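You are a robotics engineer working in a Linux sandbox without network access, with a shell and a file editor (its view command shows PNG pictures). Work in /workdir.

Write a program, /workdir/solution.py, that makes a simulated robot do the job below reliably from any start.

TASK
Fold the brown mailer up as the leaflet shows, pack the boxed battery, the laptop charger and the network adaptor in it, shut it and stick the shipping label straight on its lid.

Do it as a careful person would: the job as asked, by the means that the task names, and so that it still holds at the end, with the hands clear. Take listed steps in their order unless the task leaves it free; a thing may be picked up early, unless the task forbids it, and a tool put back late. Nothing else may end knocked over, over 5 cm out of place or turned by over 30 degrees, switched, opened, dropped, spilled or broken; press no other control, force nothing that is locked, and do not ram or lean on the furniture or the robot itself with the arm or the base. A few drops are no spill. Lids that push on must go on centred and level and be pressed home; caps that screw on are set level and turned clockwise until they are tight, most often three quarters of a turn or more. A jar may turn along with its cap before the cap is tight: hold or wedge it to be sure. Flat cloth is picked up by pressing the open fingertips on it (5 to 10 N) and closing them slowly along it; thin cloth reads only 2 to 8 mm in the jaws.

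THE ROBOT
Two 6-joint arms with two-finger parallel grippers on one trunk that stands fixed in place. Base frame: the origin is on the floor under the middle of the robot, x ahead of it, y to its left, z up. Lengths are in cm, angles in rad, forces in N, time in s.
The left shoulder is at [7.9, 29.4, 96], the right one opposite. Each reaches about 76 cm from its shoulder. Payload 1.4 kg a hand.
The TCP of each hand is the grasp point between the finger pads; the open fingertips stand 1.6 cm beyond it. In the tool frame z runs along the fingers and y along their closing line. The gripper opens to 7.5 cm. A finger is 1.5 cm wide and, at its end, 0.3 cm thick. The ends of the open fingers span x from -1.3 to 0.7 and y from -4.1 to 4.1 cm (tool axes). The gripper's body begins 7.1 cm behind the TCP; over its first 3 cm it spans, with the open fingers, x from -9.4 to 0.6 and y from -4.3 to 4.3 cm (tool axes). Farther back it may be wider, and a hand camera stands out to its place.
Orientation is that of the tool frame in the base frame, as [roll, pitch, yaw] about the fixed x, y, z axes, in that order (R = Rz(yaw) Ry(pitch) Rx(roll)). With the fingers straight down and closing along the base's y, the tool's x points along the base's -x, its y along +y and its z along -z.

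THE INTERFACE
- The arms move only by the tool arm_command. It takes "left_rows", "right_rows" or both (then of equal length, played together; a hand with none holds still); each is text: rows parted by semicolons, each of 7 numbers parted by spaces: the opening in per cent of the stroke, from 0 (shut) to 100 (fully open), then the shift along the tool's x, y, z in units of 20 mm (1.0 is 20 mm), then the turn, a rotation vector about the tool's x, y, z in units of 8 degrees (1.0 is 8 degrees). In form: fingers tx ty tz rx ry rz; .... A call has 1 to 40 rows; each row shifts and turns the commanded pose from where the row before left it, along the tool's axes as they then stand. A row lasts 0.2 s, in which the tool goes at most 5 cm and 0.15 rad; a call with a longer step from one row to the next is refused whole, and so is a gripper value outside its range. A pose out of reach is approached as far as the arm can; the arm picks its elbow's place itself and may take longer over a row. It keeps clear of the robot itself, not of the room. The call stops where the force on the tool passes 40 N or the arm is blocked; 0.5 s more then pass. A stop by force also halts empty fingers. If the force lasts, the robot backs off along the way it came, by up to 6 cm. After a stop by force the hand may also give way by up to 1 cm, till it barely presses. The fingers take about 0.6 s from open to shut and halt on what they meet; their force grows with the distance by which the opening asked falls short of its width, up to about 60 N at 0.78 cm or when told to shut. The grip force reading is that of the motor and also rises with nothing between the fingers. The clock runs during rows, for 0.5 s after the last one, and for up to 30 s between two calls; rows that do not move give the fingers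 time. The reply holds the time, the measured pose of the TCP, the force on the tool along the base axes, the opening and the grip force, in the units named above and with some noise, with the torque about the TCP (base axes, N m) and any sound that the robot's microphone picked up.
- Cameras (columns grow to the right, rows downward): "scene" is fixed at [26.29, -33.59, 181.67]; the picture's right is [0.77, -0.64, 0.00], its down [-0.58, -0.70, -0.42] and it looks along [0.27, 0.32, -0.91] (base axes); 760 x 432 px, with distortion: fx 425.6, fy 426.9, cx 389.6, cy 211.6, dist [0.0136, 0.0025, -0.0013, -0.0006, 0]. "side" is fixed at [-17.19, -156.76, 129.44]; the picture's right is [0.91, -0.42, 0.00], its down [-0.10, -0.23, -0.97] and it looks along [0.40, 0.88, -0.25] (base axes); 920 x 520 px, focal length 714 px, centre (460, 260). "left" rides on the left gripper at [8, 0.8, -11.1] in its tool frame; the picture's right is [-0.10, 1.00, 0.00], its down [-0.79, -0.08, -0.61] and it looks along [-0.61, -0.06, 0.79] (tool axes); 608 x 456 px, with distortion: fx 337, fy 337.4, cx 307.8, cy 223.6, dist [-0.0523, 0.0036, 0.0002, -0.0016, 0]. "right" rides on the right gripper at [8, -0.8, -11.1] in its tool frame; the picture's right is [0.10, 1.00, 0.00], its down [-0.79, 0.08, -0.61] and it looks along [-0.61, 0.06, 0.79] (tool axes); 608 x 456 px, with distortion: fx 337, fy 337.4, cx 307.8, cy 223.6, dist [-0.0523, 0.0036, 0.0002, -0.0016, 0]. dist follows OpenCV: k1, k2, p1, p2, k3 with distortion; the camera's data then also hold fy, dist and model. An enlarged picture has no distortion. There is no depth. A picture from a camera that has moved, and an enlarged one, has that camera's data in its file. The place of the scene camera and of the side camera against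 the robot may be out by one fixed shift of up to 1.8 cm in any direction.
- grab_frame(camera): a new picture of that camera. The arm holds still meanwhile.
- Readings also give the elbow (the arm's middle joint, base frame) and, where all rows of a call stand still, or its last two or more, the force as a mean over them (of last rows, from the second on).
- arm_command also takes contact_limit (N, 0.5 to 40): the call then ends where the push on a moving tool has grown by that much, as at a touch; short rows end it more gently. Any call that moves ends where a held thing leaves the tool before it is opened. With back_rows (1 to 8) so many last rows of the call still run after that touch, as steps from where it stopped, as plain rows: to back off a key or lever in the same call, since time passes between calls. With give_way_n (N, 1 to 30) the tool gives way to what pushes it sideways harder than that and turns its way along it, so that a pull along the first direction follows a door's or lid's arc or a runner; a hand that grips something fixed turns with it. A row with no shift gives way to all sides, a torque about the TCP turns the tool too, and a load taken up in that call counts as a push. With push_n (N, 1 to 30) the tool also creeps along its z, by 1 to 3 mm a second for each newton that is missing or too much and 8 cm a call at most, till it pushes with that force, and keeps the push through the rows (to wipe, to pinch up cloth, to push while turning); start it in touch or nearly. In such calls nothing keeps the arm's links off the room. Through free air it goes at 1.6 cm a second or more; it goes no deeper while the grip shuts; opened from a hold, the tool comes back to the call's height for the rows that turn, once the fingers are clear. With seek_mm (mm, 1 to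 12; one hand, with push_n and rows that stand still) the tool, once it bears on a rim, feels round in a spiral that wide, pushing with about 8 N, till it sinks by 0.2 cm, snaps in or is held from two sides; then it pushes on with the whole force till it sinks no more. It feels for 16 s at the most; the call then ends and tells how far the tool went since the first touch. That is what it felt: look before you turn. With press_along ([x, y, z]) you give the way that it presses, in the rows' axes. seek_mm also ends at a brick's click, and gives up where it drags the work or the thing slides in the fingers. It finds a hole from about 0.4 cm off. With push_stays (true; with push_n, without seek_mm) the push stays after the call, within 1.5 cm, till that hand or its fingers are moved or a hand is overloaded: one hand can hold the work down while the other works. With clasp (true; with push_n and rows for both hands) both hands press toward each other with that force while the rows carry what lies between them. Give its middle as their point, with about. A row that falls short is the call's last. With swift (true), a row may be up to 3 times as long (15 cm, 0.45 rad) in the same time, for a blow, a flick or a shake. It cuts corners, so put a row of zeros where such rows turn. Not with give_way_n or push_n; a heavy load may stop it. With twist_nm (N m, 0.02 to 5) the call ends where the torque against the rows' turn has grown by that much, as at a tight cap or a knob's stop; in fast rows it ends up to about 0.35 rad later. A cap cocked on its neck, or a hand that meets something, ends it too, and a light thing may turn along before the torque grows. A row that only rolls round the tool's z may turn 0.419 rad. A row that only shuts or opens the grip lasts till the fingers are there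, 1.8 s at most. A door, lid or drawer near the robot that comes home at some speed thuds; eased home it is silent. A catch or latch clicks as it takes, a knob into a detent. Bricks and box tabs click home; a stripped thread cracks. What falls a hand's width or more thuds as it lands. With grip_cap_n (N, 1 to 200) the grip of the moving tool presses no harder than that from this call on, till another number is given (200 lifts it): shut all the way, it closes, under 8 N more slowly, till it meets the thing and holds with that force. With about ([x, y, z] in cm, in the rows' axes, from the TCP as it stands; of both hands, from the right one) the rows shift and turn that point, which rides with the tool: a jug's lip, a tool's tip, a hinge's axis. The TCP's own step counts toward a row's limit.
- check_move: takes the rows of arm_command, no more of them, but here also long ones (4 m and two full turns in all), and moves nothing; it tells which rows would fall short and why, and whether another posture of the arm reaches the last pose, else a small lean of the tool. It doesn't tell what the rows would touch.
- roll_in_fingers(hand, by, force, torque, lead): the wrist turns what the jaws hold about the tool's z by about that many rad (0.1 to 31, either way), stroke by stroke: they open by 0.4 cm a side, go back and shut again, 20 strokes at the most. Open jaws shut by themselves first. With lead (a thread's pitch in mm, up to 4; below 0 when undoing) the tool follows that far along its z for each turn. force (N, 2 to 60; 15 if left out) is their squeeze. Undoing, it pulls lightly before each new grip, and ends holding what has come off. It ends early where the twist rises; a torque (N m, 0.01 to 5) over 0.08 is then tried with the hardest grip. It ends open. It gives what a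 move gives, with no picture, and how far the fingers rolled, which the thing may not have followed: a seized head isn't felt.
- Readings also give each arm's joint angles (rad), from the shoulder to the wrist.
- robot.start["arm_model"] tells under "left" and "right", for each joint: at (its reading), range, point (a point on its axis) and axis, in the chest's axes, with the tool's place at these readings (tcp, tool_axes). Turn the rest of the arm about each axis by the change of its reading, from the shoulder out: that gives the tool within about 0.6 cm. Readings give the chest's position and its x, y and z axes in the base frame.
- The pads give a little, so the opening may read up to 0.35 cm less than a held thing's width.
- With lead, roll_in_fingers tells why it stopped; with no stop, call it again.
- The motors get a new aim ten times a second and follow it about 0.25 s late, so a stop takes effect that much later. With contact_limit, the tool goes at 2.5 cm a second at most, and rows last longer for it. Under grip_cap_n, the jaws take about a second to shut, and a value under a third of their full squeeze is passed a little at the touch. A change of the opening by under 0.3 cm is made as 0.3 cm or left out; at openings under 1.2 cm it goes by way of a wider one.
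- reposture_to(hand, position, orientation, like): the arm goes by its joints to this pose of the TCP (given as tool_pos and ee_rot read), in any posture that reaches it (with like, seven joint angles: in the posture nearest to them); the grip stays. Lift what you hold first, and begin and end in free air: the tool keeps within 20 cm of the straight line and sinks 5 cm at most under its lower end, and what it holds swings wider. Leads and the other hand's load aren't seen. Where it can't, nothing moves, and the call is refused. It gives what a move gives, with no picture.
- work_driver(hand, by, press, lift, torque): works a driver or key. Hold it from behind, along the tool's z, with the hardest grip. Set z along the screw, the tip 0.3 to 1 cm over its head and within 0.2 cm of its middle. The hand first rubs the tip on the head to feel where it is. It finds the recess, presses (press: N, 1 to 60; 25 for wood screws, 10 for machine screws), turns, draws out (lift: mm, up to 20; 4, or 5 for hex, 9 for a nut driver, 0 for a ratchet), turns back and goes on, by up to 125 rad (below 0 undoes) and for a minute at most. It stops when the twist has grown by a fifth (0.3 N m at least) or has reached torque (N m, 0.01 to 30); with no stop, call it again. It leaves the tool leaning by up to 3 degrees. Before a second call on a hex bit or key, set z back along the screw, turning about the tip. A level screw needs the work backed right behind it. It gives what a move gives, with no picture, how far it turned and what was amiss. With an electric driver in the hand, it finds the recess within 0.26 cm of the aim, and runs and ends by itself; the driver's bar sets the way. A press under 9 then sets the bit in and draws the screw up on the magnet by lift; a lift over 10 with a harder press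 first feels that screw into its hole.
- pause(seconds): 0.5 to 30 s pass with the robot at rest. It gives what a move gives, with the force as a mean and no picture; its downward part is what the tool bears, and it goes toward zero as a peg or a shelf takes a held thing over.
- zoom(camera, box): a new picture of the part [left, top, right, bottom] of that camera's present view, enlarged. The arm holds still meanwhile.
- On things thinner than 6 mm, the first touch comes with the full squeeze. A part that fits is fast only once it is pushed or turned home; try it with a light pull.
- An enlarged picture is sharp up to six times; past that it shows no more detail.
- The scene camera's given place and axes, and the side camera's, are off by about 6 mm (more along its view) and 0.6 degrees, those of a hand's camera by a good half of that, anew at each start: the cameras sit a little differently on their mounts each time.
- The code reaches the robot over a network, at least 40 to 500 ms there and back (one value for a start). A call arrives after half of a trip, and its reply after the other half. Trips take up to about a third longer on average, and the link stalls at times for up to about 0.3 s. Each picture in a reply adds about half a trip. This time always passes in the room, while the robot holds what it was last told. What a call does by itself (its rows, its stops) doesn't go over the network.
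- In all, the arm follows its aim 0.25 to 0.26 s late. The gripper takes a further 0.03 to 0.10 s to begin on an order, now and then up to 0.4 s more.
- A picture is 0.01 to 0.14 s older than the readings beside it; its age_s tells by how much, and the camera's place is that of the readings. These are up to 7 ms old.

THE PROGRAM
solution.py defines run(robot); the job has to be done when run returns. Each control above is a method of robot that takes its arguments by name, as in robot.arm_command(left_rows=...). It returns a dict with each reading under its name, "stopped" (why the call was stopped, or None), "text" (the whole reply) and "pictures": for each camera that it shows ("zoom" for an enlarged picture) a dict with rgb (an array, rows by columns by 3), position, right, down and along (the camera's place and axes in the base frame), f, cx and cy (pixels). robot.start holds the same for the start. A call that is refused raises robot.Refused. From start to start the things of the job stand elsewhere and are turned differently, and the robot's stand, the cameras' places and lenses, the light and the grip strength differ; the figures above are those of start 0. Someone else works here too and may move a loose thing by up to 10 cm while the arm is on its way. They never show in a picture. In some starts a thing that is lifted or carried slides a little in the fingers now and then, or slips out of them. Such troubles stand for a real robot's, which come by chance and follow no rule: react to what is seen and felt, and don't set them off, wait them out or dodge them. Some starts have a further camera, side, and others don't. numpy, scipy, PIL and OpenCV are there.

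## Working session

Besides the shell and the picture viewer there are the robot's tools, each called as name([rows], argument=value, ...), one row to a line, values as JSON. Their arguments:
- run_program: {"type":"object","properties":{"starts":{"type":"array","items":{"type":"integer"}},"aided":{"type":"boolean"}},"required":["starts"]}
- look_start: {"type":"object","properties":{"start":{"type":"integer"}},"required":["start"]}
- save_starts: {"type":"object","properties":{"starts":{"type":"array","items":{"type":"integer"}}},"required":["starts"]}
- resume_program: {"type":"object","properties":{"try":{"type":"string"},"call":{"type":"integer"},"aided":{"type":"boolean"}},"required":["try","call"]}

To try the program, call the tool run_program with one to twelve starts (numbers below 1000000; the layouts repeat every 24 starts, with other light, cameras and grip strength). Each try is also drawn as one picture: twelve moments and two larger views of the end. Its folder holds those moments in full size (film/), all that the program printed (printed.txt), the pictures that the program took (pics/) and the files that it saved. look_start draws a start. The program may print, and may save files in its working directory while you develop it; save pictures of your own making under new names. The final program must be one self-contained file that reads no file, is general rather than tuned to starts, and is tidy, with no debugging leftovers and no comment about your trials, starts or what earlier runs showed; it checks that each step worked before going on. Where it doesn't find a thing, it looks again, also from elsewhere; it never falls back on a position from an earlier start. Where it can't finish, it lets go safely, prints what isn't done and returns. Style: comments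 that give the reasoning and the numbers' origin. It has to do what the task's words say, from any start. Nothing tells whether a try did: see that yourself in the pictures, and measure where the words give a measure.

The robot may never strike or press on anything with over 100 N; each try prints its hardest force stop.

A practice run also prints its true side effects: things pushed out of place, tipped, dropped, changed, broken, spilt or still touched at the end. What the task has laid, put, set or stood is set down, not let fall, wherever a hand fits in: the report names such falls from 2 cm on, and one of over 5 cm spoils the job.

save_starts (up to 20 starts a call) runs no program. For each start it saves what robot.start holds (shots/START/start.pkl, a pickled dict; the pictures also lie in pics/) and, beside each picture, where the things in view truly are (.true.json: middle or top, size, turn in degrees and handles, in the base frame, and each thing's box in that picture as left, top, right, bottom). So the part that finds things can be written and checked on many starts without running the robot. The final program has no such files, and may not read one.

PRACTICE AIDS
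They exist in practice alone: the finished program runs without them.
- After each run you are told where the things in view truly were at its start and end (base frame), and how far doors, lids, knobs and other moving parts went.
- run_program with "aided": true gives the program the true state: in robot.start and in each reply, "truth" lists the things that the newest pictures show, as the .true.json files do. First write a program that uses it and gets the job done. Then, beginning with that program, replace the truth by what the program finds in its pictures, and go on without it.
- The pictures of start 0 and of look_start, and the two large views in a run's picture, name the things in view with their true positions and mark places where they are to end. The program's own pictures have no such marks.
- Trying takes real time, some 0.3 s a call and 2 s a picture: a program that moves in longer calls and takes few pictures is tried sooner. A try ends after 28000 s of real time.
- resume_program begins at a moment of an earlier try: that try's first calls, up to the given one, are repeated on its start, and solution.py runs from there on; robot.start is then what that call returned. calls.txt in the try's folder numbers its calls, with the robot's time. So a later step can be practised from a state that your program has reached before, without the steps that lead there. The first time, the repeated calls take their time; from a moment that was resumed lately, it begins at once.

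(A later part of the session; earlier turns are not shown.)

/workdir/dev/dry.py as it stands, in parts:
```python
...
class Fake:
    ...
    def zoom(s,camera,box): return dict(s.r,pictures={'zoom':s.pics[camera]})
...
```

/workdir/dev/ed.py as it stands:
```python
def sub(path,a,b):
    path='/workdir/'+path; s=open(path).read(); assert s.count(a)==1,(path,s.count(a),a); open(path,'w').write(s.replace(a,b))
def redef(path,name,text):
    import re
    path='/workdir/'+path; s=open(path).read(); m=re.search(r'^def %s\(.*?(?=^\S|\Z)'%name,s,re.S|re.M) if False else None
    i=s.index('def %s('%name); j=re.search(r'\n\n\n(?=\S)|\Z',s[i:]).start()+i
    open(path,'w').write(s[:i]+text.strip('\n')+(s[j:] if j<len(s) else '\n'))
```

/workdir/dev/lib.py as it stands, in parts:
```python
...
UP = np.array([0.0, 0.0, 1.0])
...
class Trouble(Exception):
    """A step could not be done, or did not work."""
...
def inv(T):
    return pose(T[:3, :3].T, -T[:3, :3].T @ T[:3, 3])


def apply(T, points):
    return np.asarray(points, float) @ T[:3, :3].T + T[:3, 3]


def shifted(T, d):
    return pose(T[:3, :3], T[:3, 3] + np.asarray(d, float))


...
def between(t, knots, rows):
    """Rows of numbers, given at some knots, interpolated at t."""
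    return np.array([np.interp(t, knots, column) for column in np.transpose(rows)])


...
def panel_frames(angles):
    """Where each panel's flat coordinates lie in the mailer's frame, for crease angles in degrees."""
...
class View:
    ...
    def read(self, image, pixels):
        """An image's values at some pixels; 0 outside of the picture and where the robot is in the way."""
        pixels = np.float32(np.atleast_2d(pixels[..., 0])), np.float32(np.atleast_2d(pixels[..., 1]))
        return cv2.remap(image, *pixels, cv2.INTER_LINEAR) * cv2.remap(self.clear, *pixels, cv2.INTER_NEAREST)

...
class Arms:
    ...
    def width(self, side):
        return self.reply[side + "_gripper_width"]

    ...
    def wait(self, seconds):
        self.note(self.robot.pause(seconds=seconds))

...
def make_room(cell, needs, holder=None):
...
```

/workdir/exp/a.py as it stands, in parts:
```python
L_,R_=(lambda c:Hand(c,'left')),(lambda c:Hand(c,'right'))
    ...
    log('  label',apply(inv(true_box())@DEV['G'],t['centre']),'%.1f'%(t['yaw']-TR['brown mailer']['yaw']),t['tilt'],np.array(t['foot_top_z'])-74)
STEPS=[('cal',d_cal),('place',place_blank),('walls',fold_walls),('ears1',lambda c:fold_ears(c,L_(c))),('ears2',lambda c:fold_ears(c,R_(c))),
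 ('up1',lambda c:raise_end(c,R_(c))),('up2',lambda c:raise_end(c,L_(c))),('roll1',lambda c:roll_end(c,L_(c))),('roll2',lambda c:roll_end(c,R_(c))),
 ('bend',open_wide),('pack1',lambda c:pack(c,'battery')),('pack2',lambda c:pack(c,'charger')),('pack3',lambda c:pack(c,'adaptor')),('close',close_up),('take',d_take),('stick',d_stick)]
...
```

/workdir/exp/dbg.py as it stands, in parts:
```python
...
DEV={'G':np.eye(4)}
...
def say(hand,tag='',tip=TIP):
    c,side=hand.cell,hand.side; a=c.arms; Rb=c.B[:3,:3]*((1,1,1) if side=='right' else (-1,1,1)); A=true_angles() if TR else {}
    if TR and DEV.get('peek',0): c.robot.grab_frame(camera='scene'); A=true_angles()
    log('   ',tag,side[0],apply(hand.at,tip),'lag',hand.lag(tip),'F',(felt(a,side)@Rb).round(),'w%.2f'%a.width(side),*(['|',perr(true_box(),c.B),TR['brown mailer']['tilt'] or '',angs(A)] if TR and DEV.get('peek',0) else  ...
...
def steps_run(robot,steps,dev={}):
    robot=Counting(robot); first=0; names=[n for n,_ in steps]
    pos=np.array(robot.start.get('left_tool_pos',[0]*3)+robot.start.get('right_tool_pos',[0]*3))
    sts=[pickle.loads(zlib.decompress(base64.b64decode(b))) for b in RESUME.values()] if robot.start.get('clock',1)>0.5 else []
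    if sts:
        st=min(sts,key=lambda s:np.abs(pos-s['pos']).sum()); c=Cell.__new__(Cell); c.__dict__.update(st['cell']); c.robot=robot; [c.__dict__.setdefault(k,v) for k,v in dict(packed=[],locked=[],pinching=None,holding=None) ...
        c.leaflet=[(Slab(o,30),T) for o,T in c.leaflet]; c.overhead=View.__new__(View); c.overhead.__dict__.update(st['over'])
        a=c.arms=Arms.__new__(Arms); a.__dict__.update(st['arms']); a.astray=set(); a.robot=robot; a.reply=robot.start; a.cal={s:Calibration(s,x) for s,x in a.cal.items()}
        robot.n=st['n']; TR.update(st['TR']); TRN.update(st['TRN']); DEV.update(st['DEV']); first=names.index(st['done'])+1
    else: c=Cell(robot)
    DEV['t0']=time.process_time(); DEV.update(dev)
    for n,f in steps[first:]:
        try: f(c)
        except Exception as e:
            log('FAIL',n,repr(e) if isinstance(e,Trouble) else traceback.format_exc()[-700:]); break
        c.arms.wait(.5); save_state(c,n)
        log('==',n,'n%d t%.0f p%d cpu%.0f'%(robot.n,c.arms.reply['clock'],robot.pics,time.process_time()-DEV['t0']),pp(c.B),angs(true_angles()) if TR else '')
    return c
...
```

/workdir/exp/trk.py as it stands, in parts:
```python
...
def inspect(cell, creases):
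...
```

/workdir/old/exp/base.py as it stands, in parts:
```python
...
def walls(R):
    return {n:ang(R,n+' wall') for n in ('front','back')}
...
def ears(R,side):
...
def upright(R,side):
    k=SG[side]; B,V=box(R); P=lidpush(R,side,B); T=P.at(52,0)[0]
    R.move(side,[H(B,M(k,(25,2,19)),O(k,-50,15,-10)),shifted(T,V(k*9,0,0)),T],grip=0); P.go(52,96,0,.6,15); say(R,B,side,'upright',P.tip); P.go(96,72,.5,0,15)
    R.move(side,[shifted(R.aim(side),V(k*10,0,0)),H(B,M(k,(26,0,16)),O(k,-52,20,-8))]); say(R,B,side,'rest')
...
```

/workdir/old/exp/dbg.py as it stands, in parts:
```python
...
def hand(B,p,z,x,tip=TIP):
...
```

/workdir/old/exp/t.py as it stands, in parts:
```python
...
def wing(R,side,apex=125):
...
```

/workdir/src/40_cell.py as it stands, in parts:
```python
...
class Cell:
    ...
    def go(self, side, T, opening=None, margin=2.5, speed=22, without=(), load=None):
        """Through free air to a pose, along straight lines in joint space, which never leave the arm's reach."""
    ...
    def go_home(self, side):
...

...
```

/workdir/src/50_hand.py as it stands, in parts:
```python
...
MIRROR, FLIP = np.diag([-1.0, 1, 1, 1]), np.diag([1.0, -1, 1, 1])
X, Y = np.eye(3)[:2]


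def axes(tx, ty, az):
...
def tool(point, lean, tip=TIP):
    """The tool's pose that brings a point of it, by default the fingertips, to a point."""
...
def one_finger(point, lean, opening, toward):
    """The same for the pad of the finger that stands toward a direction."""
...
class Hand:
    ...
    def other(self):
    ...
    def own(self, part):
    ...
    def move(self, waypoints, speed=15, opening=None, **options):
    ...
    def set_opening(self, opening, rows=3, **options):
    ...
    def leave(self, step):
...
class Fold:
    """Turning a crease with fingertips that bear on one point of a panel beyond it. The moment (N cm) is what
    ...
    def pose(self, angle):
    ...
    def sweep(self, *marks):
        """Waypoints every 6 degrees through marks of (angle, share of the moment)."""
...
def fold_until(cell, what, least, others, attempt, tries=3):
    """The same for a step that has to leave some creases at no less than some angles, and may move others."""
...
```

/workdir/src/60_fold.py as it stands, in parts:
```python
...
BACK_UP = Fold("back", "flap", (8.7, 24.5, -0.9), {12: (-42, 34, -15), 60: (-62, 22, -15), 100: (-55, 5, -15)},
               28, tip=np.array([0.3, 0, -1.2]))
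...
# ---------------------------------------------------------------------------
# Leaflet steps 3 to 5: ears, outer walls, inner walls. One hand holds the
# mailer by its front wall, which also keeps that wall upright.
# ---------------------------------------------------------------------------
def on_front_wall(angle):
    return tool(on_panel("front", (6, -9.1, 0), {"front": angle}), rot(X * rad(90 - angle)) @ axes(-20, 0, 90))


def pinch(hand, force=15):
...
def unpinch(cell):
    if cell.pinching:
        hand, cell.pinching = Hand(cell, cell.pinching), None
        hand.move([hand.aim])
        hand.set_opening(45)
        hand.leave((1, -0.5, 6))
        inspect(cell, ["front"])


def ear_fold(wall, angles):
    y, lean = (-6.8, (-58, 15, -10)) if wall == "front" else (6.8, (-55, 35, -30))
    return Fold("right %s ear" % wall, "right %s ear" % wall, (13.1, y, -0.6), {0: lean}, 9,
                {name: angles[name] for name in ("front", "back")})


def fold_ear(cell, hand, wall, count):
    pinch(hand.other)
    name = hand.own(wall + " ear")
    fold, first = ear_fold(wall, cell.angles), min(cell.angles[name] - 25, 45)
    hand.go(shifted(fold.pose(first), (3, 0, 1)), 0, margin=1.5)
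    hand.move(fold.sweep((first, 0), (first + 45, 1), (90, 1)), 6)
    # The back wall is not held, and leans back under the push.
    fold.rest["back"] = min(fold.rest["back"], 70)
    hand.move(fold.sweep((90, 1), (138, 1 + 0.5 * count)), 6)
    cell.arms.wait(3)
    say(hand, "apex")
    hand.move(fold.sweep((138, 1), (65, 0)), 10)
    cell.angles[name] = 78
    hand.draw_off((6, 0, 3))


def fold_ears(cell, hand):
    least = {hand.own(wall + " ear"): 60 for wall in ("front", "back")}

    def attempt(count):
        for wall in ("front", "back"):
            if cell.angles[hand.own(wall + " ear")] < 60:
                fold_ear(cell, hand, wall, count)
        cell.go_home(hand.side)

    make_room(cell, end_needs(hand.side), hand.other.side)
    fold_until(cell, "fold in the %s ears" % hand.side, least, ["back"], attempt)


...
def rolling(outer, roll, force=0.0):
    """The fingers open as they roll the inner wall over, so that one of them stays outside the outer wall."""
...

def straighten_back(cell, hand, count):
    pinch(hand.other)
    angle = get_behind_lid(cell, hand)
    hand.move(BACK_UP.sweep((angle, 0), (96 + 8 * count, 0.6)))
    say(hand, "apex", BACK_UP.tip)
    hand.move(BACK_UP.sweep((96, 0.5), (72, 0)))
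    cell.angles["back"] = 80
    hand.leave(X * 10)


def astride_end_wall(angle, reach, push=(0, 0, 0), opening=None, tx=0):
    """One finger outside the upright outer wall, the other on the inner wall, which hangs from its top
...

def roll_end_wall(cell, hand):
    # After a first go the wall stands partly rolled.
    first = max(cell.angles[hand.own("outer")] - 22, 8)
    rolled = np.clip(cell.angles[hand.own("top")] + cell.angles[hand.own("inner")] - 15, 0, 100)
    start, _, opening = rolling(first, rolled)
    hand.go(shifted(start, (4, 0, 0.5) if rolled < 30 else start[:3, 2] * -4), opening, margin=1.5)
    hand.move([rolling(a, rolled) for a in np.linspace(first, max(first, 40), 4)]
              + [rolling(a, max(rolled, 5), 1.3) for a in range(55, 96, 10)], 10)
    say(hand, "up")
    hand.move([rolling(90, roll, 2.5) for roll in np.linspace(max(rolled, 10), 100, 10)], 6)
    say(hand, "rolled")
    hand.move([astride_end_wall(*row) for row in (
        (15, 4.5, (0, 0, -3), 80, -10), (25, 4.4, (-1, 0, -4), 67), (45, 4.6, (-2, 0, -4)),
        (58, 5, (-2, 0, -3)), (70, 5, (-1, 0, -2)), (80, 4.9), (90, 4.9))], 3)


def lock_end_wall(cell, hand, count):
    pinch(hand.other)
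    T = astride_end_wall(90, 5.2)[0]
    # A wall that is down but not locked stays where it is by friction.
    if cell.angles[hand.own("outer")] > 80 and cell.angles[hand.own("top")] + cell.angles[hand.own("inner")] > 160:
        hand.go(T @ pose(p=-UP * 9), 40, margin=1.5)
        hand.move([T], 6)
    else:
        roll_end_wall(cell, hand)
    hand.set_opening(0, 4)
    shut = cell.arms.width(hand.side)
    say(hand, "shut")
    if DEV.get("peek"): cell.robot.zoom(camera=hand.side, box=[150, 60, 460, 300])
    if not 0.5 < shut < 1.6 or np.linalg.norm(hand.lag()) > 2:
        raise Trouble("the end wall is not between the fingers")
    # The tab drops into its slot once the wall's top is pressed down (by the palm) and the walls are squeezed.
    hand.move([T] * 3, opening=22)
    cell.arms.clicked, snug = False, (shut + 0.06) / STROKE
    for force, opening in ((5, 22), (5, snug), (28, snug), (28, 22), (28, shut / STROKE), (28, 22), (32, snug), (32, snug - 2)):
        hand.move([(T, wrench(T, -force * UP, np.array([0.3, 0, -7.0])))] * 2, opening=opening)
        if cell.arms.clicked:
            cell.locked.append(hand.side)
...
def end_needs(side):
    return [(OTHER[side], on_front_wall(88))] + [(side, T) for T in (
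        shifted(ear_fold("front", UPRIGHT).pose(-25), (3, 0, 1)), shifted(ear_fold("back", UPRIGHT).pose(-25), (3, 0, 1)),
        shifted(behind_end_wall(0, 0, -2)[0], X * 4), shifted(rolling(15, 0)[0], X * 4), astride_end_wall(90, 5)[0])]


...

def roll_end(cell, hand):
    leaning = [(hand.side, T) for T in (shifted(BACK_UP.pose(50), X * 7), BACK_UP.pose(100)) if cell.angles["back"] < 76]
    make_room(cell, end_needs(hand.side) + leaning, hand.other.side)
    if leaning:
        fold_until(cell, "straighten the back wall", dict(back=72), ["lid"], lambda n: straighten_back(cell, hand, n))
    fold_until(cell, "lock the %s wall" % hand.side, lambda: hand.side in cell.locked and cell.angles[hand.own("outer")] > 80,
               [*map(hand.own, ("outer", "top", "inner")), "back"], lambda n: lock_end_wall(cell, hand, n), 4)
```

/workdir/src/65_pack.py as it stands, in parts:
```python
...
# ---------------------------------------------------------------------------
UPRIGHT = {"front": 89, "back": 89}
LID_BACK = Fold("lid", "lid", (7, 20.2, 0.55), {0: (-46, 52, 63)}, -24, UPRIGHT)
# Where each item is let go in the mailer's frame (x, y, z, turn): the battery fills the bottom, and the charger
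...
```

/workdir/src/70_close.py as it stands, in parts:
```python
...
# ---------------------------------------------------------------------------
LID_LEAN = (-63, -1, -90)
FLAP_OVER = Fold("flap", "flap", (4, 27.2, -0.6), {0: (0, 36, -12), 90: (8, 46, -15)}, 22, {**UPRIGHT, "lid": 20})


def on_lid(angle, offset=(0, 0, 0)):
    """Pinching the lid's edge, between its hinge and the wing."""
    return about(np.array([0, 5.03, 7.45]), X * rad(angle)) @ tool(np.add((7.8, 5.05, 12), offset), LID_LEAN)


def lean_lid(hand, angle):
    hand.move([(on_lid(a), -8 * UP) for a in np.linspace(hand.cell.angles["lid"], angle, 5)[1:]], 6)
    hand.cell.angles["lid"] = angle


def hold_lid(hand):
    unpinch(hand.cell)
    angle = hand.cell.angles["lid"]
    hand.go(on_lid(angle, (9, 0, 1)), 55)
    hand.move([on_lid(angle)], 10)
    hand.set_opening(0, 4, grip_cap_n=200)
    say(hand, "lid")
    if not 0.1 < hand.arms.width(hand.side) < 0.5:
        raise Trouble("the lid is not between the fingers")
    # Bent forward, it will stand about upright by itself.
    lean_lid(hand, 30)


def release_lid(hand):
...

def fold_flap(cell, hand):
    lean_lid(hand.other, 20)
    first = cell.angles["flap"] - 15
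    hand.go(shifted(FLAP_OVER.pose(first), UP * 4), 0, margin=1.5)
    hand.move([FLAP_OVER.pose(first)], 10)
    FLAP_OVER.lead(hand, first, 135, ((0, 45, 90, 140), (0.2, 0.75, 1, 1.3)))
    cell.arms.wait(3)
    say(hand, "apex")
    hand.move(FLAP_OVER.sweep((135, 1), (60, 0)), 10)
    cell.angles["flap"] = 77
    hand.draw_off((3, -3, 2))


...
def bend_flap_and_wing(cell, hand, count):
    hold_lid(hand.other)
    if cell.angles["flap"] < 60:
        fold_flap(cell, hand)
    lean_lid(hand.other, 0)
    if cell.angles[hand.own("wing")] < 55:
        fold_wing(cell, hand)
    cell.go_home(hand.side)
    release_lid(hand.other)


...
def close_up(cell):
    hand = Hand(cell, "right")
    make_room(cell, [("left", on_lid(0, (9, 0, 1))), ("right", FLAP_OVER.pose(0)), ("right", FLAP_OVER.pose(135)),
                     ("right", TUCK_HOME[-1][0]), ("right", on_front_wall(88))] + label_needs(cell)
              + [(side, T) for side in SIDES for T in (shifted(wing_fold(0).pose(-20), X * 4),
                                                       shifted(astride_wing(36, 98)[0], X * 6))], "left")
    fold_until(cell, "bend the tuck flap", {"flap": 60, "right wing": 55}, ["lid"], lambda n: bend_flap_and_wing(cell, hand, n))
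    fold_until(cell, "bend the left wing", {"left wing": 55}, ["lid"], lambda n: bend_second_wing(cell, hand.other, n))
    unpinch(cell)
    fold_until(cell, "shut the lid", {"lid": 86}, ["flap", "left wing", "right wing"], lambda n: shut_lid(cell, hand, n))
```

resume_program(try="094_start3", call=337, aided=true)

```text
start 3: the program ran to its end; ended at 967 s after 98 calls; force stops 0; side effects: none; picture: runs/111_start3/film.png
truly, at the start (base frame, cm): brown mailer middle [42.4, 2.2, 74.1], turned -100.0 degrees; boxed battery middle [56.8, 42.6, 74.8], turned 141.0 degrees; brown mailer inside top [42.8, 2.2, 74.3], turned -100.0 degrees; laptop charger middle [62.3, 25.4, 75.1], turned -168.0 degrees; network adaptor middle [37.4, -32.0, 74.8], turned 8.0 degrees; shipping label middle [46.8, -37.3, 81.5], turned -77.0 degrees; brown mailer right front ear middle [32.1, -8.3, 74.1], turned to -0.0 degrees (shut 90.0, open 0.0); brown mailer front wall middle [34.0, 3.7, 74.1], turned to -0.0 degrees (shut 90.0, open 0.0); brown mailer right outer wall middle [40.1, -11.6, 74.1], turned to -0.0 degrees (shut 90.0, open 0.0); brown mailer right wall top middle [39.4, -15.5, 74.1], turned to 0.0 degrees (shut 90.0, open 0.0); brown mailer right inner wall middle [38.8, -19.3, 74.1], turned to 0.0 degrees (shut 90.0, open 0.0); brown mailer right back ear middle [48.7, -11.1, 74.1], turned to 0.0 degrees (shut 90.0, open 0.0); brown mailer left front ear middle [36.2, 15.6, 74.1], turned to -0.0 degrees (shut 90.0, open 0.0); brown mailer back wall middle [50.9, 0.8, 74.1], turned to -0.0 degrees (shut 90.0, open 0.0); brown mailer left inner wall middle [46.1, 23.8, 74.1], turned to 0.0 degrees (shut 90.0, open 0.0); brown mailer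 left outer wall middle [44.8, 16.0, 74.1], turned to -0.0 degrees (shut 90.0, open 0.0)
truly, at the end (base frame, cm): brown mailer middle [41.3, -0.1, 74.1], turned -89.0 degrees; boxed battery middle [59.0, 52.7, 74.8], turned 179.0 degrees; brown mailer inside top [41.7, -0.1, 74.3], turned -89.0 degrees; laptop charger middle [62.3, 25.4, 75.1], turned -168.0 degrees; network adaptor middle [37.4, -32.0, 74.8], turned 8.0 degrees; shipping label middle [46.8, -37.3, 81.5], turned -77.0 degrees; brown mailer right inner wall middle [41.8, -20.2, 80.4], turned to 1.1 degrees (shut 90.0, open 0.0); brown mailer left wall top middle [41.0, 14.7, 80.2], turned to 42.8 degrees (shut 90.0, open 0.0); brown mailer right wall top middle [41.7, -17.0, 78.2], turned to 1.0 degrees (shut 90.0, open 0.0); label feeder middle [51.2, -36.2, 77.7], turned -77.0 degrees; brown mailer left inner wall middle [41.1, 11.4, 82.1], turned to 59.9 degrees (shut 90.0, open 0.0); brown mailer left outer wall middle [41.1, 12.5, 77.0], turned to 51.7 degrees (shut 90.0, open 0.0); brown mailer left lid wing middle [48.6, 11.9, 85.8], turned to 0.1 degrees (shut 90.0, open 0.0); brown mailer left front ear middle [37.9, 9.8, 77.9], turned to 88.9 degrees (shut 90.0, open 0.0); brown mailer right front ear middle [38.3, -10.4, 77.9], turned to 84.7 degrees (shut 90.0, open 0.0); brown mailer right outer wall middle [41.6, -13.6, 76.1], turned to 32.1 degrees (shut 90.0, open 0.0)
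truly, parts that move: brown mailer right front ear turns from 90 (shut) to 0 (open) degrees: -0 at the start, -0 to 84.9 on the way, 84.7 at the end; brown mailer front wall turns from 90 (shut) to 0 (open) degrees: -0 at the start, -0 to 91.6 on the way, 82 at the end; brown mailer right outer wall turns from 90 (shut) to 0 (open) degrees: -0 at the start, -0 to 41.8 on the way, 32.1 at the end; brown mailer right wall top turns from 90 (shut) to 0 (open) degrees: 0 at the start, 0 to 1.2 on the way, 1 at the end; brown mailer right inner wall turns from 90 (shut) to 0 (open) degrees: 0 at the start, 0 to 1.3 on the way, 1.1 at the end; brown mailer right back ear turns from 90 (shut) to 0 (open) degrees: 0 at the start, 0 to 73 on the way, 71.8 at the end; brown mailer left front ear turns from 90 (shut) to 0 (open) degrees: -0 at the start, -0 to 107.8 on the way, 88.9 at the end; brown mailer back wall turns from 90 (shut) to 0 (open) degrees: -0 at the start, -0 to 86.1 on the way, 77.2 at the end
```

```bash
cd /workdir; dev/log 170
```

```text
## 111_start3
 place 40.4 12.4 -95 -> 40.5 0.0 -89 3.0
 see -0.4 0.3 1.0 
 place 40.8 0.4 -88 -> 40.8 0.4 -88 3.0
 apex l [8.8 4.1 20] lag [-0.1 -0.4 -0.2] F [-0 -2 -1] w0.07 | -0.0 -0.1 0.0 4 f92 b86 l6 lfe89 rfe85 lbe88 rbe72 lo44 ro22
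 see 0.0 0.0 0.0 b83 l1 ro32
 up l [9.2 0.5 13.3] lag [0 0.3 -0.2] F [-4 2 -2] w0.08 | 0.0 0.0 0.0 f87 b76 lfe90 rfe85 lbe90 rbe72 lo90 ro32 lt7 li6
 rolled l [9.4 1.4 6] lag [-0.4 1 0.5] F [-1 3 -6] w7.48 | 0.0 0.0 0.0 f87 b76 lfe89 rfe85 lbe88 rbe72 lo86 ro32 lt84 li18
 shut l [9.7 2.5 2.8] lag [0.3 0 -0.2] F [0 1 -1] w1.52 | 0.0 0.0 0.0 f87 b74 lfe90 rfe85 lbe90 rbe72 lo90 ro32 lt73 li100
 locked 32 l [9.8 1.6 1.1] lag [0.1 0.9 1.2] F [2 3 -24] w1.50 | 0.0 0.0 0.0 f87 b74 lfe89 rfe85 lbe89 rbe72 lo90 ro32 lt73 li101
 see 0.0 0.0 0.0 b74 lbe75 lo54 lt49 li60
 up l [9 1.9 6.3] lag [-0.7 0.5 0.2] F [-2 3 -5] w7.50 | 0.0 0.0 0.0 f88 b73 lfe89 rfe85 lbe111 rbe72 lo69 ro32 lt51 li64
 rolled l [9.3 1.9 6.2] lag [-0.3 0.5 0.2] F [-1 2 -5] w7.50 | 0.0 0.0 0.0 f88 b73 lfe89 rfe85 lbe109 rbe72 lo68 ro32 lt51 li64
 shut l [7.9 2.5 5.6] lag [2.1 0 -3.1] F [-3 16 -21] w5.36 | 0.0 0.0 0.0 f87 b84 lfe105 rfe85 lbe161 rbe72 lo91 ro30 lt19 li96
 again lock the left wall the end wall is not between the fingers
 see 0.0 0.0 0.0 b77 lbe96 lo52 lt43 li60
 up l [8.9 1.8 6.4] lag [-0.6 0.6 0.5] F [-1 1 -2] w7.45 | 0.0 0.2 0.0 f88 b77 lfe89 rfe85 lbe112 rbe72 lo69 ro32 lt49 li64
 rolled l [9.2 1.8 6.4] lag [-0.2 0.6 0.1] F [-2 4 -7] w7.46 | 0.0 0.2 0.0 f88 b76 lfe89 rfe85 lbe108 rbe72 lo68 ro32 lt47 li66
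 shut l [7.8 2.4 5.6] lag [2.1 0.1 -3] F [-3 16 -21] w5.42 | 0.0 0.2 0.0 f88 b84 lfe106 rfe85 lbe161 rbe73 lo91 ro31 lt19 li96
 again lock the left wall the end wall is not between the fingers
 see 0.0 0.3 0.0 f82 b77 lo52 lt43 li60
 up l [9.1 1.6 6.6] lag [-0.8 0.8 0.4] F [-3 3 -6] w7.48 | 0.0 0.3 0.0 f88 b77 lfe89 rfe85 lbe107 rbe72 lo68 ro32 lt49 li64
 rolled l [9.2 1.7 6.3] lag [-0.2 0.8 0.2] F [-1 4 -6] w7.49 | 0.0 0.3 0.0 f88 b77 lfe89 rfe85 lbe111 rbe72 lo69 ro32 lt47 li66
 shut l [7.9 2.4 5.7] lag [2.1 0.1 -3.1] F [-3 16 -21] w5.26 | 0.0 0.3 0.0 f87 b84 lfe107 rfe85 lbe162 rbe73 lo91 ro30 lt20 li95
 again lock the left wall the end wall is not between the fingers
 see 0.0 0.3 0.0 f82 b77 lo52 lt43 li60
FAIL roll1 Trouble('could not lock the left wall')
```

```bash
cd /workdir; for r in 093 094; do dev/log 110 "^== (walls|ears|up|roll)" $r | sed -E 's/n[0-9]+ t[0-9]+ p[0-9]+ cpu[0-9]+ [-0-9.]+ [-0-9.]+ [-0-9]+//'; done; sed -n '1,153p' src/60_fold.py
```

```text
## 093_start0
## 093_start2
## 093_start9
## 093_start12
## 094_start0
== walls  f82 b84 lbe-11 rbe-11
== ears1  f88 b64 lfe83 lbe72 rbe-11
== ears2  f87 b63 lfe83 rfe90 lbe72 rbe75
== up1  f88 b64 lfe83 rfe90 lbe72 rbe88 ro44
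== up2  f88 b65 lfe83 rfe90 lbe87 rbe75 lo43 ro43
## 094_start3
== walls  f82 b84 lbe-10 rbe-11
== ears1  f88 b67 lfe89 lbe71 rbe-10
== ears2  f87 b65 lfe89 rfe85 lbe71 rbe72
== up1  f89 b66 lfe89 rfe85 lbe71 rbe87 ro42
== up2  f88 b67 lfe89 rfe85 lbe88 rbe72 lo44 ro42
## 094_start5
## 094_start12
## 094_start18
== walls  f81 b84 lbe-10 rbe-10
== ears1  f88 b66 lfe89 lbe72 rbe-10
## 094_start21


# ---------------------------------------------------------------------------
# Leaflet step 2: the front and back walls
# ---------------------------------------------------------------------------
HOLD_BACK_WALL = tool((4, 8, 0.3), (-35, 10, 10))
HOLD_MIDDLE = tool((1, 0, 0.3), (-11, 3, 17))
HOLD_END = tool((7, 0.5, 0.3), (-35, 8, 80))
HOLD_INNER_WALL = tool((20.5, 0, 0.3), (-40, 0, 90))
FRONT_LEANS = {0: (-16, 35, 90), 90: (-22, 40, 90)}
FRONT_UP = Fold("front", "front", (5, -10.5, -0.5), FRONT_LEANS, 26)
FRONT_OVER = Fold("front", "front", (-4, -10.9, -0.5), FRONT_LEANS, 24)
# The back wall is raised by the flap's edge, with the side of a finger 2.8 cm above its tip.
BACK_UP = Fold("back", "flap", (8.7, 24.5, -0.9), {12: (-42, 34, -15), 60: (-62, 22, -15), 100: (-55, 5, -15)},
               28, tip=np.array([0.3, 0, -1.2]))


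def at_front_edge(angle, radius=17.02):
    """An open finger's pad against the front edge, which swings about the back crease."""
    return one_finger((4, 4.9 - radius * math.cos(rad(angle)), radius * math.sin(rad(angle)) + 0.05), (-6, 16, 90), 45, -Y)


def crack(hand):
    """No finger gets under flat card, but a rubber pad pressed against its edge lifts it by friction.
    That bends the back crease, after which the front edge stays clear of the table."""
    def push(angle):
        return rot(-X * rad(angle)) @ (0, 6, 2)

    before = at_front_edge(0, 18.2)
    for _ in range(4):
        hand.go(shifted(before, UP * 3), 45, margin=1.5)
        # The joints' friction takes up some 3 N, so it needs more to be sure that the tip is right down.
        hand.move([before, (before, -8 * UP), (before, -8 * UP)], 4)
        say(hand, "landed")
        hand.move([(at_front_edge(0), (0, 2, -7)), (at_front_edge(0), (0, 7, -6)), (at_front_edge(0), (0, 7, -3))], 3)
        say(hand, "edge")
        if hand.lag()[1] > -1.5:
            hand.move([(at_front_edge(a), push(a)) for a in range(3, 46, 6)] + [(at_front_edge(45), push(45))], 12)
            say(hand, "45")
        # If the edge has slipped off the pad, nothing stands against the push.
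        if np.linalg.norm(hand.lag()) < 1.5:
            return hand.move([at_front_edge(45), at_front_edge(25, 18.5), at_front_edge(14, 19)], 8)
        hand.move([shifted(hand.aim, UP * 3)], 8)


def raise_front(cell, hand, count):
    holder = hand.other
    holder.press(HOLD_BACK_WALL, 20)
    crack(hand)
    before = tool((5, -13.8, 0.5), FRONT_LEANS[0])
    hand.move([shifted(before, UP * 2.5), before], 8, 0)
    hand.move([shifted(before, Y * 3.2)], 4)
    holder.draw_off(UP * 4)
    holder.move([shifted(HOLD_MIDDLE, UP * 5), shifted(HOLD_MIDDLE, UP * 1.5)])
    holder.move([HOLD_MIDDLE, (HOLD_MIDDLE, -20 * UP)], 4)
    say(hand, "under")
    hand.move(FRONT_UP.sweep((5, 0.5), (30, 1.2), (60, 1)), 5)
    FRONT_UP.lead(hand, 60, 90, ([0], [1]))
    say(hand, "apex")
    hand.move(FRONT_UP.sweep((90, 1), (35, 0)), 10)
    cell.angles.update(front=45, back=12)
    hand.leave((2, -3, 3))
    holder.draw_off(UP * 3)
    holder.press(HOLD_END, 20, above=3)


def raise_back(cell, hand, count):
    hand.other.press(HOLD_END, 20, above=3) if hand.other.aim[2, 3] > 6 else None
    first = BACK_UP.pose(9)
    hand.go(shifted(first, (4, 0, 3)), 0)
    hand.move([shifted(first, X * 4), first], 5)
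    hand.move(BACK_UP.sweep((9, 0), (30, 1), (70, 1)), 11)
    say(hand, "apex", BACK_UP.tip)
    hand.move(BACK_UP.sweep((70, 1), (33, 0)))
    cell.angles["back"] = 36
    hand.leave(X * 7)
    hand.other.draw_off((3, 0, 3))
    hand.other.press(HOLD_INNER_WALL, 25, 100, 3)


def behind_lid(back, lid, panel, point, lean, moment, drag=0.0):
    F = panel_frames({"back": back, "lid": lid})[panel]
    return tool(apply(F, (*point, -0.5)), lean), (F[:3, 2] - drag * F[:3, 1]) * moment / (point[1] - 4.9)


# Past upright the lid would take the bend in place of the back crease, so the finger slides down to the wall.
BACK_OVER = [behind_lid(*row) for row in (
    (104, 10, "flap", (6.5, 23.5), (-42, -8, -15), 30), (112, 8, "lid", (6, 19.5), (-37, -12, -15), 30, 0.4),
    (122, 4, "lid", (5, 15), (-33, -12, -15), 30, 0.4), (131, 0, "back", (3, 11.6), (-28, -12, -15), 30, 0.4),
    (138, 0, "back", (3, 11.4), (-28, -8, -15), 50), (144, 0, "back", (3, 11.4), (-28, -4, -15), 90))]
BACK_EASED = [behind_lid(*row) for row in (
    (130, 0, "back", (3, 11.4), (-28, -8, -15), 20), (112, 0, "lid", (5, 15), (-33, -12, -15), 10),
    (95, 0, "flap", (6.5, 23.5), (-42, -8, -15), 3), (70, 0, "flap", (8, 23.5), (-55, 0, -15), 0))]


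def get_behind_lid(cell, hand):
    """Come in from the side, behind the leaning lid; gives the angle at which the finger then stands."""
    angle = min(cell.angles["back"] + cell.angles["lid"] * 0.6 - 10, 70)
    hand.go(shifted(BACK_UP.pose(angle), X * 7), 0)
    hand.move([BACK_UP.pose(angle)], 10)
    return angle


def hold_inner_wall(holder):
    if np.linalg.norm(holder.aim - HOLD_INNER_WALL) > 3:
        holder.press(HOLD_INNER_WALL, 25, 100)


def overbend_back(cell, hand, count):
    hold_inner_wall(hand.other)
    angle = get_behind_lid(cell, hand)
    hand.move(BACK_UP.sweep((angle, 0), (90, 1), (105, 1)))
    hand.move(BACK_OVER, 8)
    cell.arms.wait(4)  # a crease goes on yielding for some seconds
    say(hand, "apex")
    hand.move(BACK_EASED, 12)
    cell.angles.update(back=80, lid=2)
    hand.leave(X * 10)


def overbend_front(cell, hand, count):
    hold_inner_wall(hand.other)
    angle = max(cell.angles["front"] - 25, 10)
    hand.go(shifted(FRONT_OVER.pose(angle), (0, -2.5, 1)), 0, margin=1.5)
    hand.move(FRONT_OVER.sweep((angle, 0), (90, 1), (133, 1.3)), 12)
    hand.move(FRONT_OVER.sweep((133, 1.3), (143, 3.3)), 8)
    cell.arms.wait(4)
    say(hand, "apex")
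    hand.move(FRONT_OVER.sweep((143, 2), (70, 0)))
    cell.angles["front"] = 82
    hand.leave((0, -2, 5))


def wall_needs(side):
    return ([(side, T) for T in (at_front_edge(0, 18.2), FRONT_UP.pose(0), shifted(BACK_UP.pose(9), X * 4),
                                 BACK_UP.pose(35), FRONT_OVER.pose(20), BACK_OVER[-1][0])]
            + [(OTHER[side], T) for T in (HOLD_BACK_WALL, HOLD_END, HOLD_INNER_WALL)])


def place_blank(cell):
    side = max(SIDES, key=lambda s: best_place(cell, wall_needs(s))[1])
    make_room(cell, wall_needs(side))
    cell.worker = side


def fold_walls(cell):
    hand = Hand(cell, cell.worker)
    fold_until(cell, "raise the front wall", dict(front=28, back=4), [], lambda n: raise_front(cell, hand, n))
    fold_until(cell, "raise the back wall", dict(back=18), ["lid"], lambda n: raise_back(cell, hand, n))
    fold_until(cell, "set the back wall", dict(back=66, lid=-20), ["flap"], lambda n: overbend_back(cell, hand, n))
    fold_until(cell, "set the front wall", dict(front=70), [], lambda n: overbend_front(cell, hand, n))
    hand.other.leave(UP * 4)
```

```bash
cd /workdir; grep -n "pinch" src/*.py exp/*.py | grep -v "^src/60_fold\|^src/80\|exp/l" | cut -c1-170; sed -n '1,45p;126,169p' src/56_place.py
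```

```text
src/40_cell.py:21:        self.pinching = None  # the hand that holds the mailer by its front wall
src/40_cell.py:143:        self.pinching = None
src/53_items.py:58:    if cell.pinching:
src/53_items.py:59:        unpinch(cell)
src/56_place.py:128:    pinch(hand)
src/56_place.py:148:                unpinch(cell)
src/56_place.py:162:                slide_by_wall(cell, path, cell.pinching or holder or "left")
src/65_pack.py:14:    pinch(hand.other)
src/65_pack.py:32:    unpinch(cell)
src/70_close.py:22:    unpinch(hand.cell)
src/70_close.py:81:    pinch(hand.other)
src/70_close.py:159:    unpinch(cell)
exp/dbg.py:65:        st=min(sts,key=lambda s:np.abs(pos-s['pos']).sum()); c=Cell.__new__(Cell); c.__dict__.update(st['cell']); c.robot=robot; [c.__dict__.setdefault(k,v)
exp/trk.py:13:def free_hands(cell): return [s for s in SIDES if not cell.arms.push[s].any() and cell.pinching!=s and cell.holding!=s]
exp/trk.py:27:    pickle.dump(dict(views=out,B0=cell.B,A0=dict(cell.angles),creases=list(creases),B=B,A=A,age={n:cell.robot.n-TRN.get(LONG[n],0) for n in CREASES},pinchin


# ---------------------------------------------------------------------------
# Making room: before each step the mailer is brought to a place where the
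# hands can do that step, and the items are moved out of their way
# ---------------------------------------------------------------------------
PIVOT = pose(p=(0, 3, 0))  # the blank needs the least room when it turns about this point
NOTCH = np.array([12.9, 12.55, 0.1])  # between a back ear and a wing, where the gap is 2.6 cm wide


def low_rim(angles):
    rim = rim_of(mailer_parts(pose(), angles))[::2]
    return rim[rim[:, 2] < 9]


def work_balls(B, needs):
    """The arms at the poses that a step needs (pairs of a side and a pose), and their room to the joints' ends."""
    solved = [(side, *solve_arm(side, B @ mirror(side, T))) for side, T in needs]
    return (np.vstack([arm_balls(side, q, hand_balls(side, 20)) for side, q, _ in solved]),
            15 * min(room for _, _, room in solved))


def best_place(cell, needs, lenience=0.0):
    """The place with the best margins for a step, and what it is worth; the present one if that is nearly as good."""
    floor, planes, rim = Floor(cell, cell.fixtures()), planes_of(cell.fixtures()), low_rim(cell.angles)

    def worth(B):
        # The front crease has to lie on the table. A finger that starts just off the table would catch on its edge.
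        margin = min(floor.gap(apply(B, rim)), floor.inside(apply(B, [(-10, -4.9, 0), (10, -4.9, 0)])) + 1.5)
        if cell.angles["front"] < 10:
            margin = min(margin, abs(floor.inside(apply(B, (0, -12.9, 0)))) + 0.6)
        if margin > 0:
            balls, room = work_balls(B, needs)
            margin = min(margin, room, gap_to_trunk(balls) + 1.5, gaps(balls, planes).min())
        return min(margin, 3) - 0.02 * np.linalg.norm((level(B) - (41, 0, -math.pi / 2)) * (1, 1, 20))

    here = worth(cell.B)
    if here > 2 - lenience:
        return cell.B, here
    places = [flat_pose(x, y, rad(yaw), TABLE_Z) for x in np.arange(36, 46, 1.5) for y in np.arange(-10, 18, 2.5)
              for yaw in range(-110, -64, 7)]
    best = max(places, key=worth)
    return (cell.B, here) if here > worth(best) - 0.7 - lenience else (best, worth(best))


def slide_by_wall(cell, path, side):
    hand = Hand(cell, side)
    pinch(hand)
    held = on_front_wall(88)
    cell.arms.move(side, [B @ mirror(side, shifted(held, UP * 0.2)) for B in path + path[-1:] * 2], 8)
    cell.B = path[-1]
    hand.move([(held, -15 * UP)])


def make_room(cell, needs, holder=None):
    slides = 0
    for _ in range(12):
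        # A slide ends within about 1 cm and 4 degrees, so there is no use in asking for the very best place.
        goal, worth = best_place(cell, needs, 0.4 * min(slides, 3))
        note("place", pp(cell.B), "->", pp(goal), "%.1f" % worth)
        path = [goal] if goal is cell.B else slide_path(cell, goal)
        balls = work_balls(goal, needs)[0]
        swept = [(slab, B @ T) for B in path for slab, T in mailer_parts(pose(), cell.angles) if T[2, 3] < 9]
        busy = Floor(cell, swept, balls[balls[:, 2] - balls[:, 3] < TABLE_Z + 3.5])
        in_the_way = [name for name, T in cell.items.items() if busy.gap(rim_of(item_parts(name, T))) < 1.2]
        try:
            if in_the_way:
                unpinch(cell)
                # The ends of the blank and the hands that fold them will need this much.
                wanted = Floor(cell, [(block(68, 32, 1), goal), (block(40, 30, 1), goal @ pose(p=Y * 15))])
                name = max(in_the_way, key=lambda name: len(pick_options(cell, name, cell.items[name])) > 0)
                note("aside", name, pp(cell.items[name]))
                put_aside(cell, name, busy, wanted)
                locate(cell, name)
                continue
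            if goal is cell.B:
                return
            slides += 1
            if cell.angles["front"] < 20:
                slide_blank(cell, path)
            else:
                slide_by_wall(cell, path, cell.pinching or holder or "left")
        except Trouble as trouble:
            note("again", trouble)
            cell.back_off()
            for name in set(ITEM_SIZES) - set(cell.packed):
                locate(cell, name)
        inspect(cell, [])
    raise Trouble("could not make room for the hands")
```

```bash
cd /workdir/dev; cat > /tmp/e.py <<'E'
from ed import *
F='src/60_fold.py'
sub(F,'''# Leaflet steps 3 to 5: ears, outer walls, inner walls. One hand holds the
# mailer by its front wall, which also keeps that wall upright.
# ---------------------------------------------------------------------------
''','''# Leaflet steps 3 to 5: ears, outer walls, inner walls. One hand holds the
# mailer by its front wall or by its lid, which also keeps that wall upright.
# ---------------------------------------------------------------------------
WAY_OFF = {"front": (1, -0.5, 6), "lid": (9.5, 0, 1.5)}


''')
redef(F,'pinch','''
def on_lid(lid, back=89):
    """Pinching the lid's edge, between its hinge and the wing."""
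    turned = panel_frames({"back": back, "lid": lid})["lid"] @ inv(panel_frames({"back": 90})["lid"])
    return turned @ tool((7.8, 4.9, 12), (-63, -1, -90))


def pinch(hand, panel="front"):
    """Take hold of the front wall or the lid, stand it upright, and press the mailer on the table with it."""
    cell = hand.cell
    if (cell.pinching, cell.pinched) == (hand.side, panel):
        return
    unpinch(cell)
    if panel == "front":
        T, held, angles = on_front_wall(cell.angles["front"]), (on_front_wall(88), -15 * UP), {"front": 88}
    else:
        T, held, angles = on_lid(cell.angles["lid"], cell.angles["back"]), (on_lid(0), -10 * UP), {"back": 88, "lid": 0}
    hand.go(shifted(T, WAY_OFF[panel]), 55, margin=1.5)
    hand.move([T], 10)
    hand.set_opening(0, 4, grip_cap_n=200)
    cell.pinching, cell.pinched = hand.side, panel
    if not 0.1 < cell.arms.width(hand.side) < 0.5:
        raise Trouble("the %s is not between the fingers" % panel)
    hand.move([held[0], held], 8)
    cell.angles.update(angles)
''')
sub(F,'''        hand.leave((1, -0.5, 6))
        inspect(cell, ["front"])''','''        hand.leave(WAY_OFF[cell.pinched])
        inspect(cell, ["front"] if cell.pinched == "front" else ["back", "lid"])''')
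redef(F,'ear_fold','''
def ear_fold(wall):
    y, lean = (-6.8, (-58, 15, -10)) if wall == "front" else (6.8, (-55, 35, -30))
    return Fold("right %s ear" % wall, "right %s ear" % wall, (13.1, y, -0.6), {0: lean}, 9, UPRIGHT)
''')
redef(F,'fold_ear','''
def fold_ear(cell, hand, wall, count):
    pinch(hand.other, "front" if wall == "front" else "lid")
    name = hand.own(wall + " ear")
    fold, first = ear_fold(wall), min(cell.angles[name] - 25, 45)
    hand.go(shifted(fold.pose(first), (3, 0, 1)), 0, margin=1.5)
    hand.move(fold.sweep((first, 0), (first + 45, 1), (90, 1), (138, 1 + 0.5 * count)), 6)
    cell.arms.wait(3)
    say(hand, "apex")
    hand.move(fold.sweep((138, 1), (65, 0)), 10)
    cell.angles[name] = 85
    hand.leave((6, 0, 3))
''')
redef(F,'fold_ears','''
def fold_ears(cell, hand, walls):
    make_room(cell, end_needs(hand.side) + [(hand.other.side, shifted(on_lid(0), WAY_OFF["lid"]))], hand.other.side)
    for wall in walls:
        fold_until(cell, "fold in the %s %s ear" % (hand.side, wall), {hand.own(wall + " ear"): 60}, [],
                   lambda n: fold_ear(cell, hand, wall, n))
''')
sub(F,'''        shifted(ear_fold("front", UPRIGHT).pose(-25), (3, 0, 1)), shifted(ear_fold("back", UPRIGHT).pose(-25), (3, 0, 1)),''',
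'''        shifted(ear_fold("front").pose(-25), (3, 0, 1)), shifted(ear_fold("back").pose(-25), (3, 0, 1)),''')
redef(F,'roll_end_wall','''
def below_end_wall(outer, force=0.0):
    """The outer one of the open fingers on the outside of the outer wall."""
    F = panel_frames({"right outer": outer})["right outer"]
    lean = between(outer, (70, 90), ((-52, 28, -8), (-25, 38, 0)))
    return one_finger(apply(F, (15.7, 2, -0.3)), lean, 100, X), F[:3, 2] * force


def roll_end_wall(cell, hand):
    first = max(cell.angles[hand.own("outer")] - 22, 8)
    if cell.angles[hand.own("top")] + cell.angles[hand.own("inner")] < 50:
        hand.go(shifted(rolling(first, 0)[0], (4, 0, 0.5)), 0, margin=1.5)
        hand.move([rolling(a, 0) for a in np.linspace(first, 40, 4)] + [rolling(a, 5, 1.3) for a in range(55, 96, 10)], 10)
        say(hand, "up")
        hand.move([rolling(90, roll, 2.5) for roll in range(10, 101, 10)], 6)
    else:
        # A wall that has sprung open again stands half rolled; pushed by its end, it would jam on the ears.
        hand.go(shifted(below_end_wall(first)[0], (5, 0, 1)), 100, margin=1.5)
        hand.move([below_end_wall(a, a / 30) for a in np.linspace(first, 90, 8)], 6)
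    say(hand, "rolled")
    hand.move([astride_end_wall(*row) for row in (
        (15, 4.5, (0, 0, -3), 80, -10), (25, 4.4, (-1, 0, -4), 67), (45, 4.6, (-2, 0, -4)),
        (58, 5, (-2, 0, -3)), (70, 5, (-1, 0, -2)), (80, 4.9), (90, 4.9))], 3)
''')
sub(F,'''def lock_end_wall(cell, hand, count):
    pinch(hand.other)
''','''def lock_end_wall(cell, hand, count):
    pinch(hand.other)
    # The ear of a leaning back wall stands so high that it keeps the tab from its slot.
    if cell.angles["back"] < 78:
        straighten_back(cell, hand)
''')
sub(F,'''def straighten_back(cell, hand, count):
    pinch(hand.other)
''','''def straighten_back(cell, hand):
''')
sub(F,'(96 + 8 * count, 0.6)','(96, 0.6)')
redef(F,'roll_end','''
def roll_end(cell, hand):
    leaning = [(hand.side, T) for T in (shifted(BACK_UP.pose(50), X * 7), BACK_UP.pose(100)) if cell.angles["back"] < 78]
    make_room(cell, end_needs(hand.side) + leaning, hand.other.side)
    fold_until(cell, "lock the %s wall" % hand.side, lambda: hand.side in cell.locked and cell.angles[hand.own("outer")] > 80,
               [*map(hand.own, ("outer", "top", "inner")), "back"], lambda n: lock_end_wall(cell, hand, n), 4)
''')
sub(F,'''    if DEV.get("peek"): cell.robot.zoom(camera=hand.side, box=[150, 60, 460, 300])
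''','')
sub('src/65_pack.py','UPRIGHT = {"front": 89, "back": 89}\n','')
sub('src/50_hand.py','X, Y = np.eye(3)[:2]\n','X, Y = np.eye(3)[:2]\nUPRIGHT = {"front": 89, "back": 89}\n')
sub('src/40_cell.py','self.pinching = None  # the hand that holds the mailer by its front wall','self.pinching, self.pinched = None, None  # the hand that holds the mailer, and by which panel')
sub('exp/dbg.py','dict(packed=[],locked=[],','dict(packed=[],locked=[],pinched="front",')
C='src/70_close.py'
s=open('/workdir/'+C).read()
i=s.index('def on_lid'); j=s.index('def lean_lid'); s=s[:i]+s[j:]
i=s.index('def hold_lid'); j=s.index('def fold_flap'); s=s[:i]+s[j:]
s=s.replace('LID_LEAN = (-63, -1, -90)\n','').replace('''    hold_lid(hand.other)
''','''    pinch(hand.other, "lid")
    # Bent forward, the lid will stand about upright by itself.
    lean_lid(hand.other, 30)
''').replace('''    cell.go_home(hand.side)
    release_lid(hand.other)
''','''    cell.go_home(hand.side)
''').replace('on_lid(0, (9, 0, 1))','shifted(on_lid(0), WAY_OFF["lid"])').replace('{"flap": 60, "right wing": 55}, ["lid"]','{"flap": 60, "right wing": 55}, []')
open('/workdir/'+C,'w').write(s)
sub('exp/a.py',"fold_ears(c,L_(c))","fold_ears(c,L_(c),('front','back'))")
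sub('exp/a.py',"fold_ears(c,R_(c))","fold_ears(c,R_(c),('back','front'))")
E
PYTHONPATH=. python3 /tmp/e.py; cd ..; cat > exp/r.py <<'E'
def run(robot): steps_run(robot,STEPS,dict(hands=2,peek=0))
E
python3 build.py exp/dbg.py exp/trk.py exp/a.py 94.3:walls
```

```text
resume 094_start3 call 187
```

resume_program(try="094_start3", call=187, aided=true)

```text
start 3: the program ran to its end; ended at 1474 s after 530 calls; force stops 1, the hardest at 40 N; side effects: none; picture: runs/112_start3/film.png
truly, at the start (base frame, cm): brown mailer middle [42.4, 2.2, 74.1], turned -100.0 degrees; boxed battery middle [56.8, 42.6, 74.8], turned 141.0 degrees; brown mailer inside top [42.8, 2.2, 74.3], turned -100.0 degrees; laptop charger middle [62.3, 25.4, 75.1], turned -168.0 degrees; network adaptor middle [37.4, -32.0, 74.8], turned 8.0 degrees; shipping label middle [46.8, -37.3, 81.5], turned -77.0 degrees; brown mailer right front ear middle [32.1, -8.3, 74.1], turned to -0.0 degrees (shut 90.0, open 0.0); brown mailer front wall middle [34.0, 3.7, 74.1], turned to -0.0 degrees (shut 90.0, open 0.0); brown mailer right outer wall middle [40.1, -11.6, 74.1], turned to -0.0 degrees (shut 90.0, open 0.0); brown mailer right wall top middle [39.4, -15.5, 74.1], turned to 0.0 degrees (shut 90.0, open 0.0); brown mailer right inner wall middle [38.8, -19.3, 74.1], turned to 0.0 degrees (shut 90.0, open 0.0); brown mailer right back ear middle [48.7, -11.1, 74.1], turned to 0.0 degrees (shut 90.0, open 0.0); brown mailer left front ear middle [36.2, 15.6, 74.1], turned to -0.0 degrees (shut 90.0, open 0.0); brown mailer back wall middle [50.9, 0.8, 74.1], turned to -0.0 degrees (shut 90.0, open 0.0); brown mailer left inner wall middle [46.1, 23.8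, 74.1], turned to 0.0 degrees (shut 90.0, open 0.0); brown mailer left outer wall middle [44.8, 16.0, 74.1], turned to -0.0 degrees (shut 90.0, open 0.0)
truly, at the end (base frame, cm): brown mailer middle [40.0, 3.2, 74.1], turned -91.0 degrees; boxed battery middle [40.0, 3.6, 75.1], turned 89.0 degrees; brown mailer inside top [40.4, 3.2, 74.3], turned -91.0 degrees; laptop charger middle [39.8, 6.8, 77.1], turned 89.0 degrees; network adaptor middle [40.3, -2.0, 76.8], turned 0.0 degrees; shipping label middle [46.8, -37.3, 81.5], turned -77.0 degrees; brown mailer left wall top middle [40.2, 13.2, 81.5], turned to 85.1 degrees (shut 90.0, open 0.0); brown mailer left lid wing middle [46.8, 14.9, 85.8], turned to 0.7 degrees (shut 90.0, open 0.0); brown mailer left front ear middle [37.4, 13.3, 77.7], turned to 89.4 degrees (shut 90.0, open 0.0); label feeder middle [51.2, -36.2, 77.7], turned -77.0 degrees; brown mailer left outer wall middle [40.2, 13.5, 77.8], turned to 89.6 degrees (shut 90.0, open 0.0); brown mailer left inner wall middle [40.2, 12.8, 77.9], turned to 94.3 degrees (shut 90.0, open 0.0); brown mailer left back ear middle [43.0, 13.1, 77.7], turned to 89.4 degrees (shut 90.0, open 0.0); brown mailer right lid wing middle [46.4, -8.8, 85.8], turned to -1.2 degrees (shut 90.0, open 0.0); brown mailer right wall top middle [39.8, -6.8, 81.4], turned to 91.3 degrees (shut 90.0, open 0.0); brown mailer right front ear middle [37.0, -6.8, 77.7], turned to 89.4 degrees (shut 90.0, open 0.0)
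truly, parts that move: brown mailer right front ear turns from 90 (shut) to 0 (open) degrees: -0 at the start, -8.2 to 153.9 on the way, 89.4 at the end; brown mailer front wall turns from 90 (shut) to 0 (open) degrees: -0 at the start, -0.4 to 140.5 on the way, 89 at the end; brown mailer right outer wall turns from 90 (shut) to 0 (open) degrees: -0 at the start, -0 to 90.4 on the way, 89.6 at the end; brown mailer right wall top turns from 90 (shut) to 0 (open) degrees: 0 at the start, 0 to 92.3 on the way, 91.3 at the end; brown mailer right inner wall turns from 90 (shut) to 0 (open) degrees: 0 at the start, 0 to 110.9 on the way, 88.1 at the end; brown mailer right back ear turns from 90 (shut) to 0 (open) degrees: 0 at the start, -27.5 to 152.3 on the way, 89.4 at the end; brown mailer left front ear turns from 90 (shut) to 0 (open) degrees: -0 at the start, -8.2 to 156.3 on the way, 89.4 at the end; brown mailer back wall turns from 90 (shut) to 0 (open) degrees: -0 at the start, -0 to 148.1 on the way, 89.2 at the end
```

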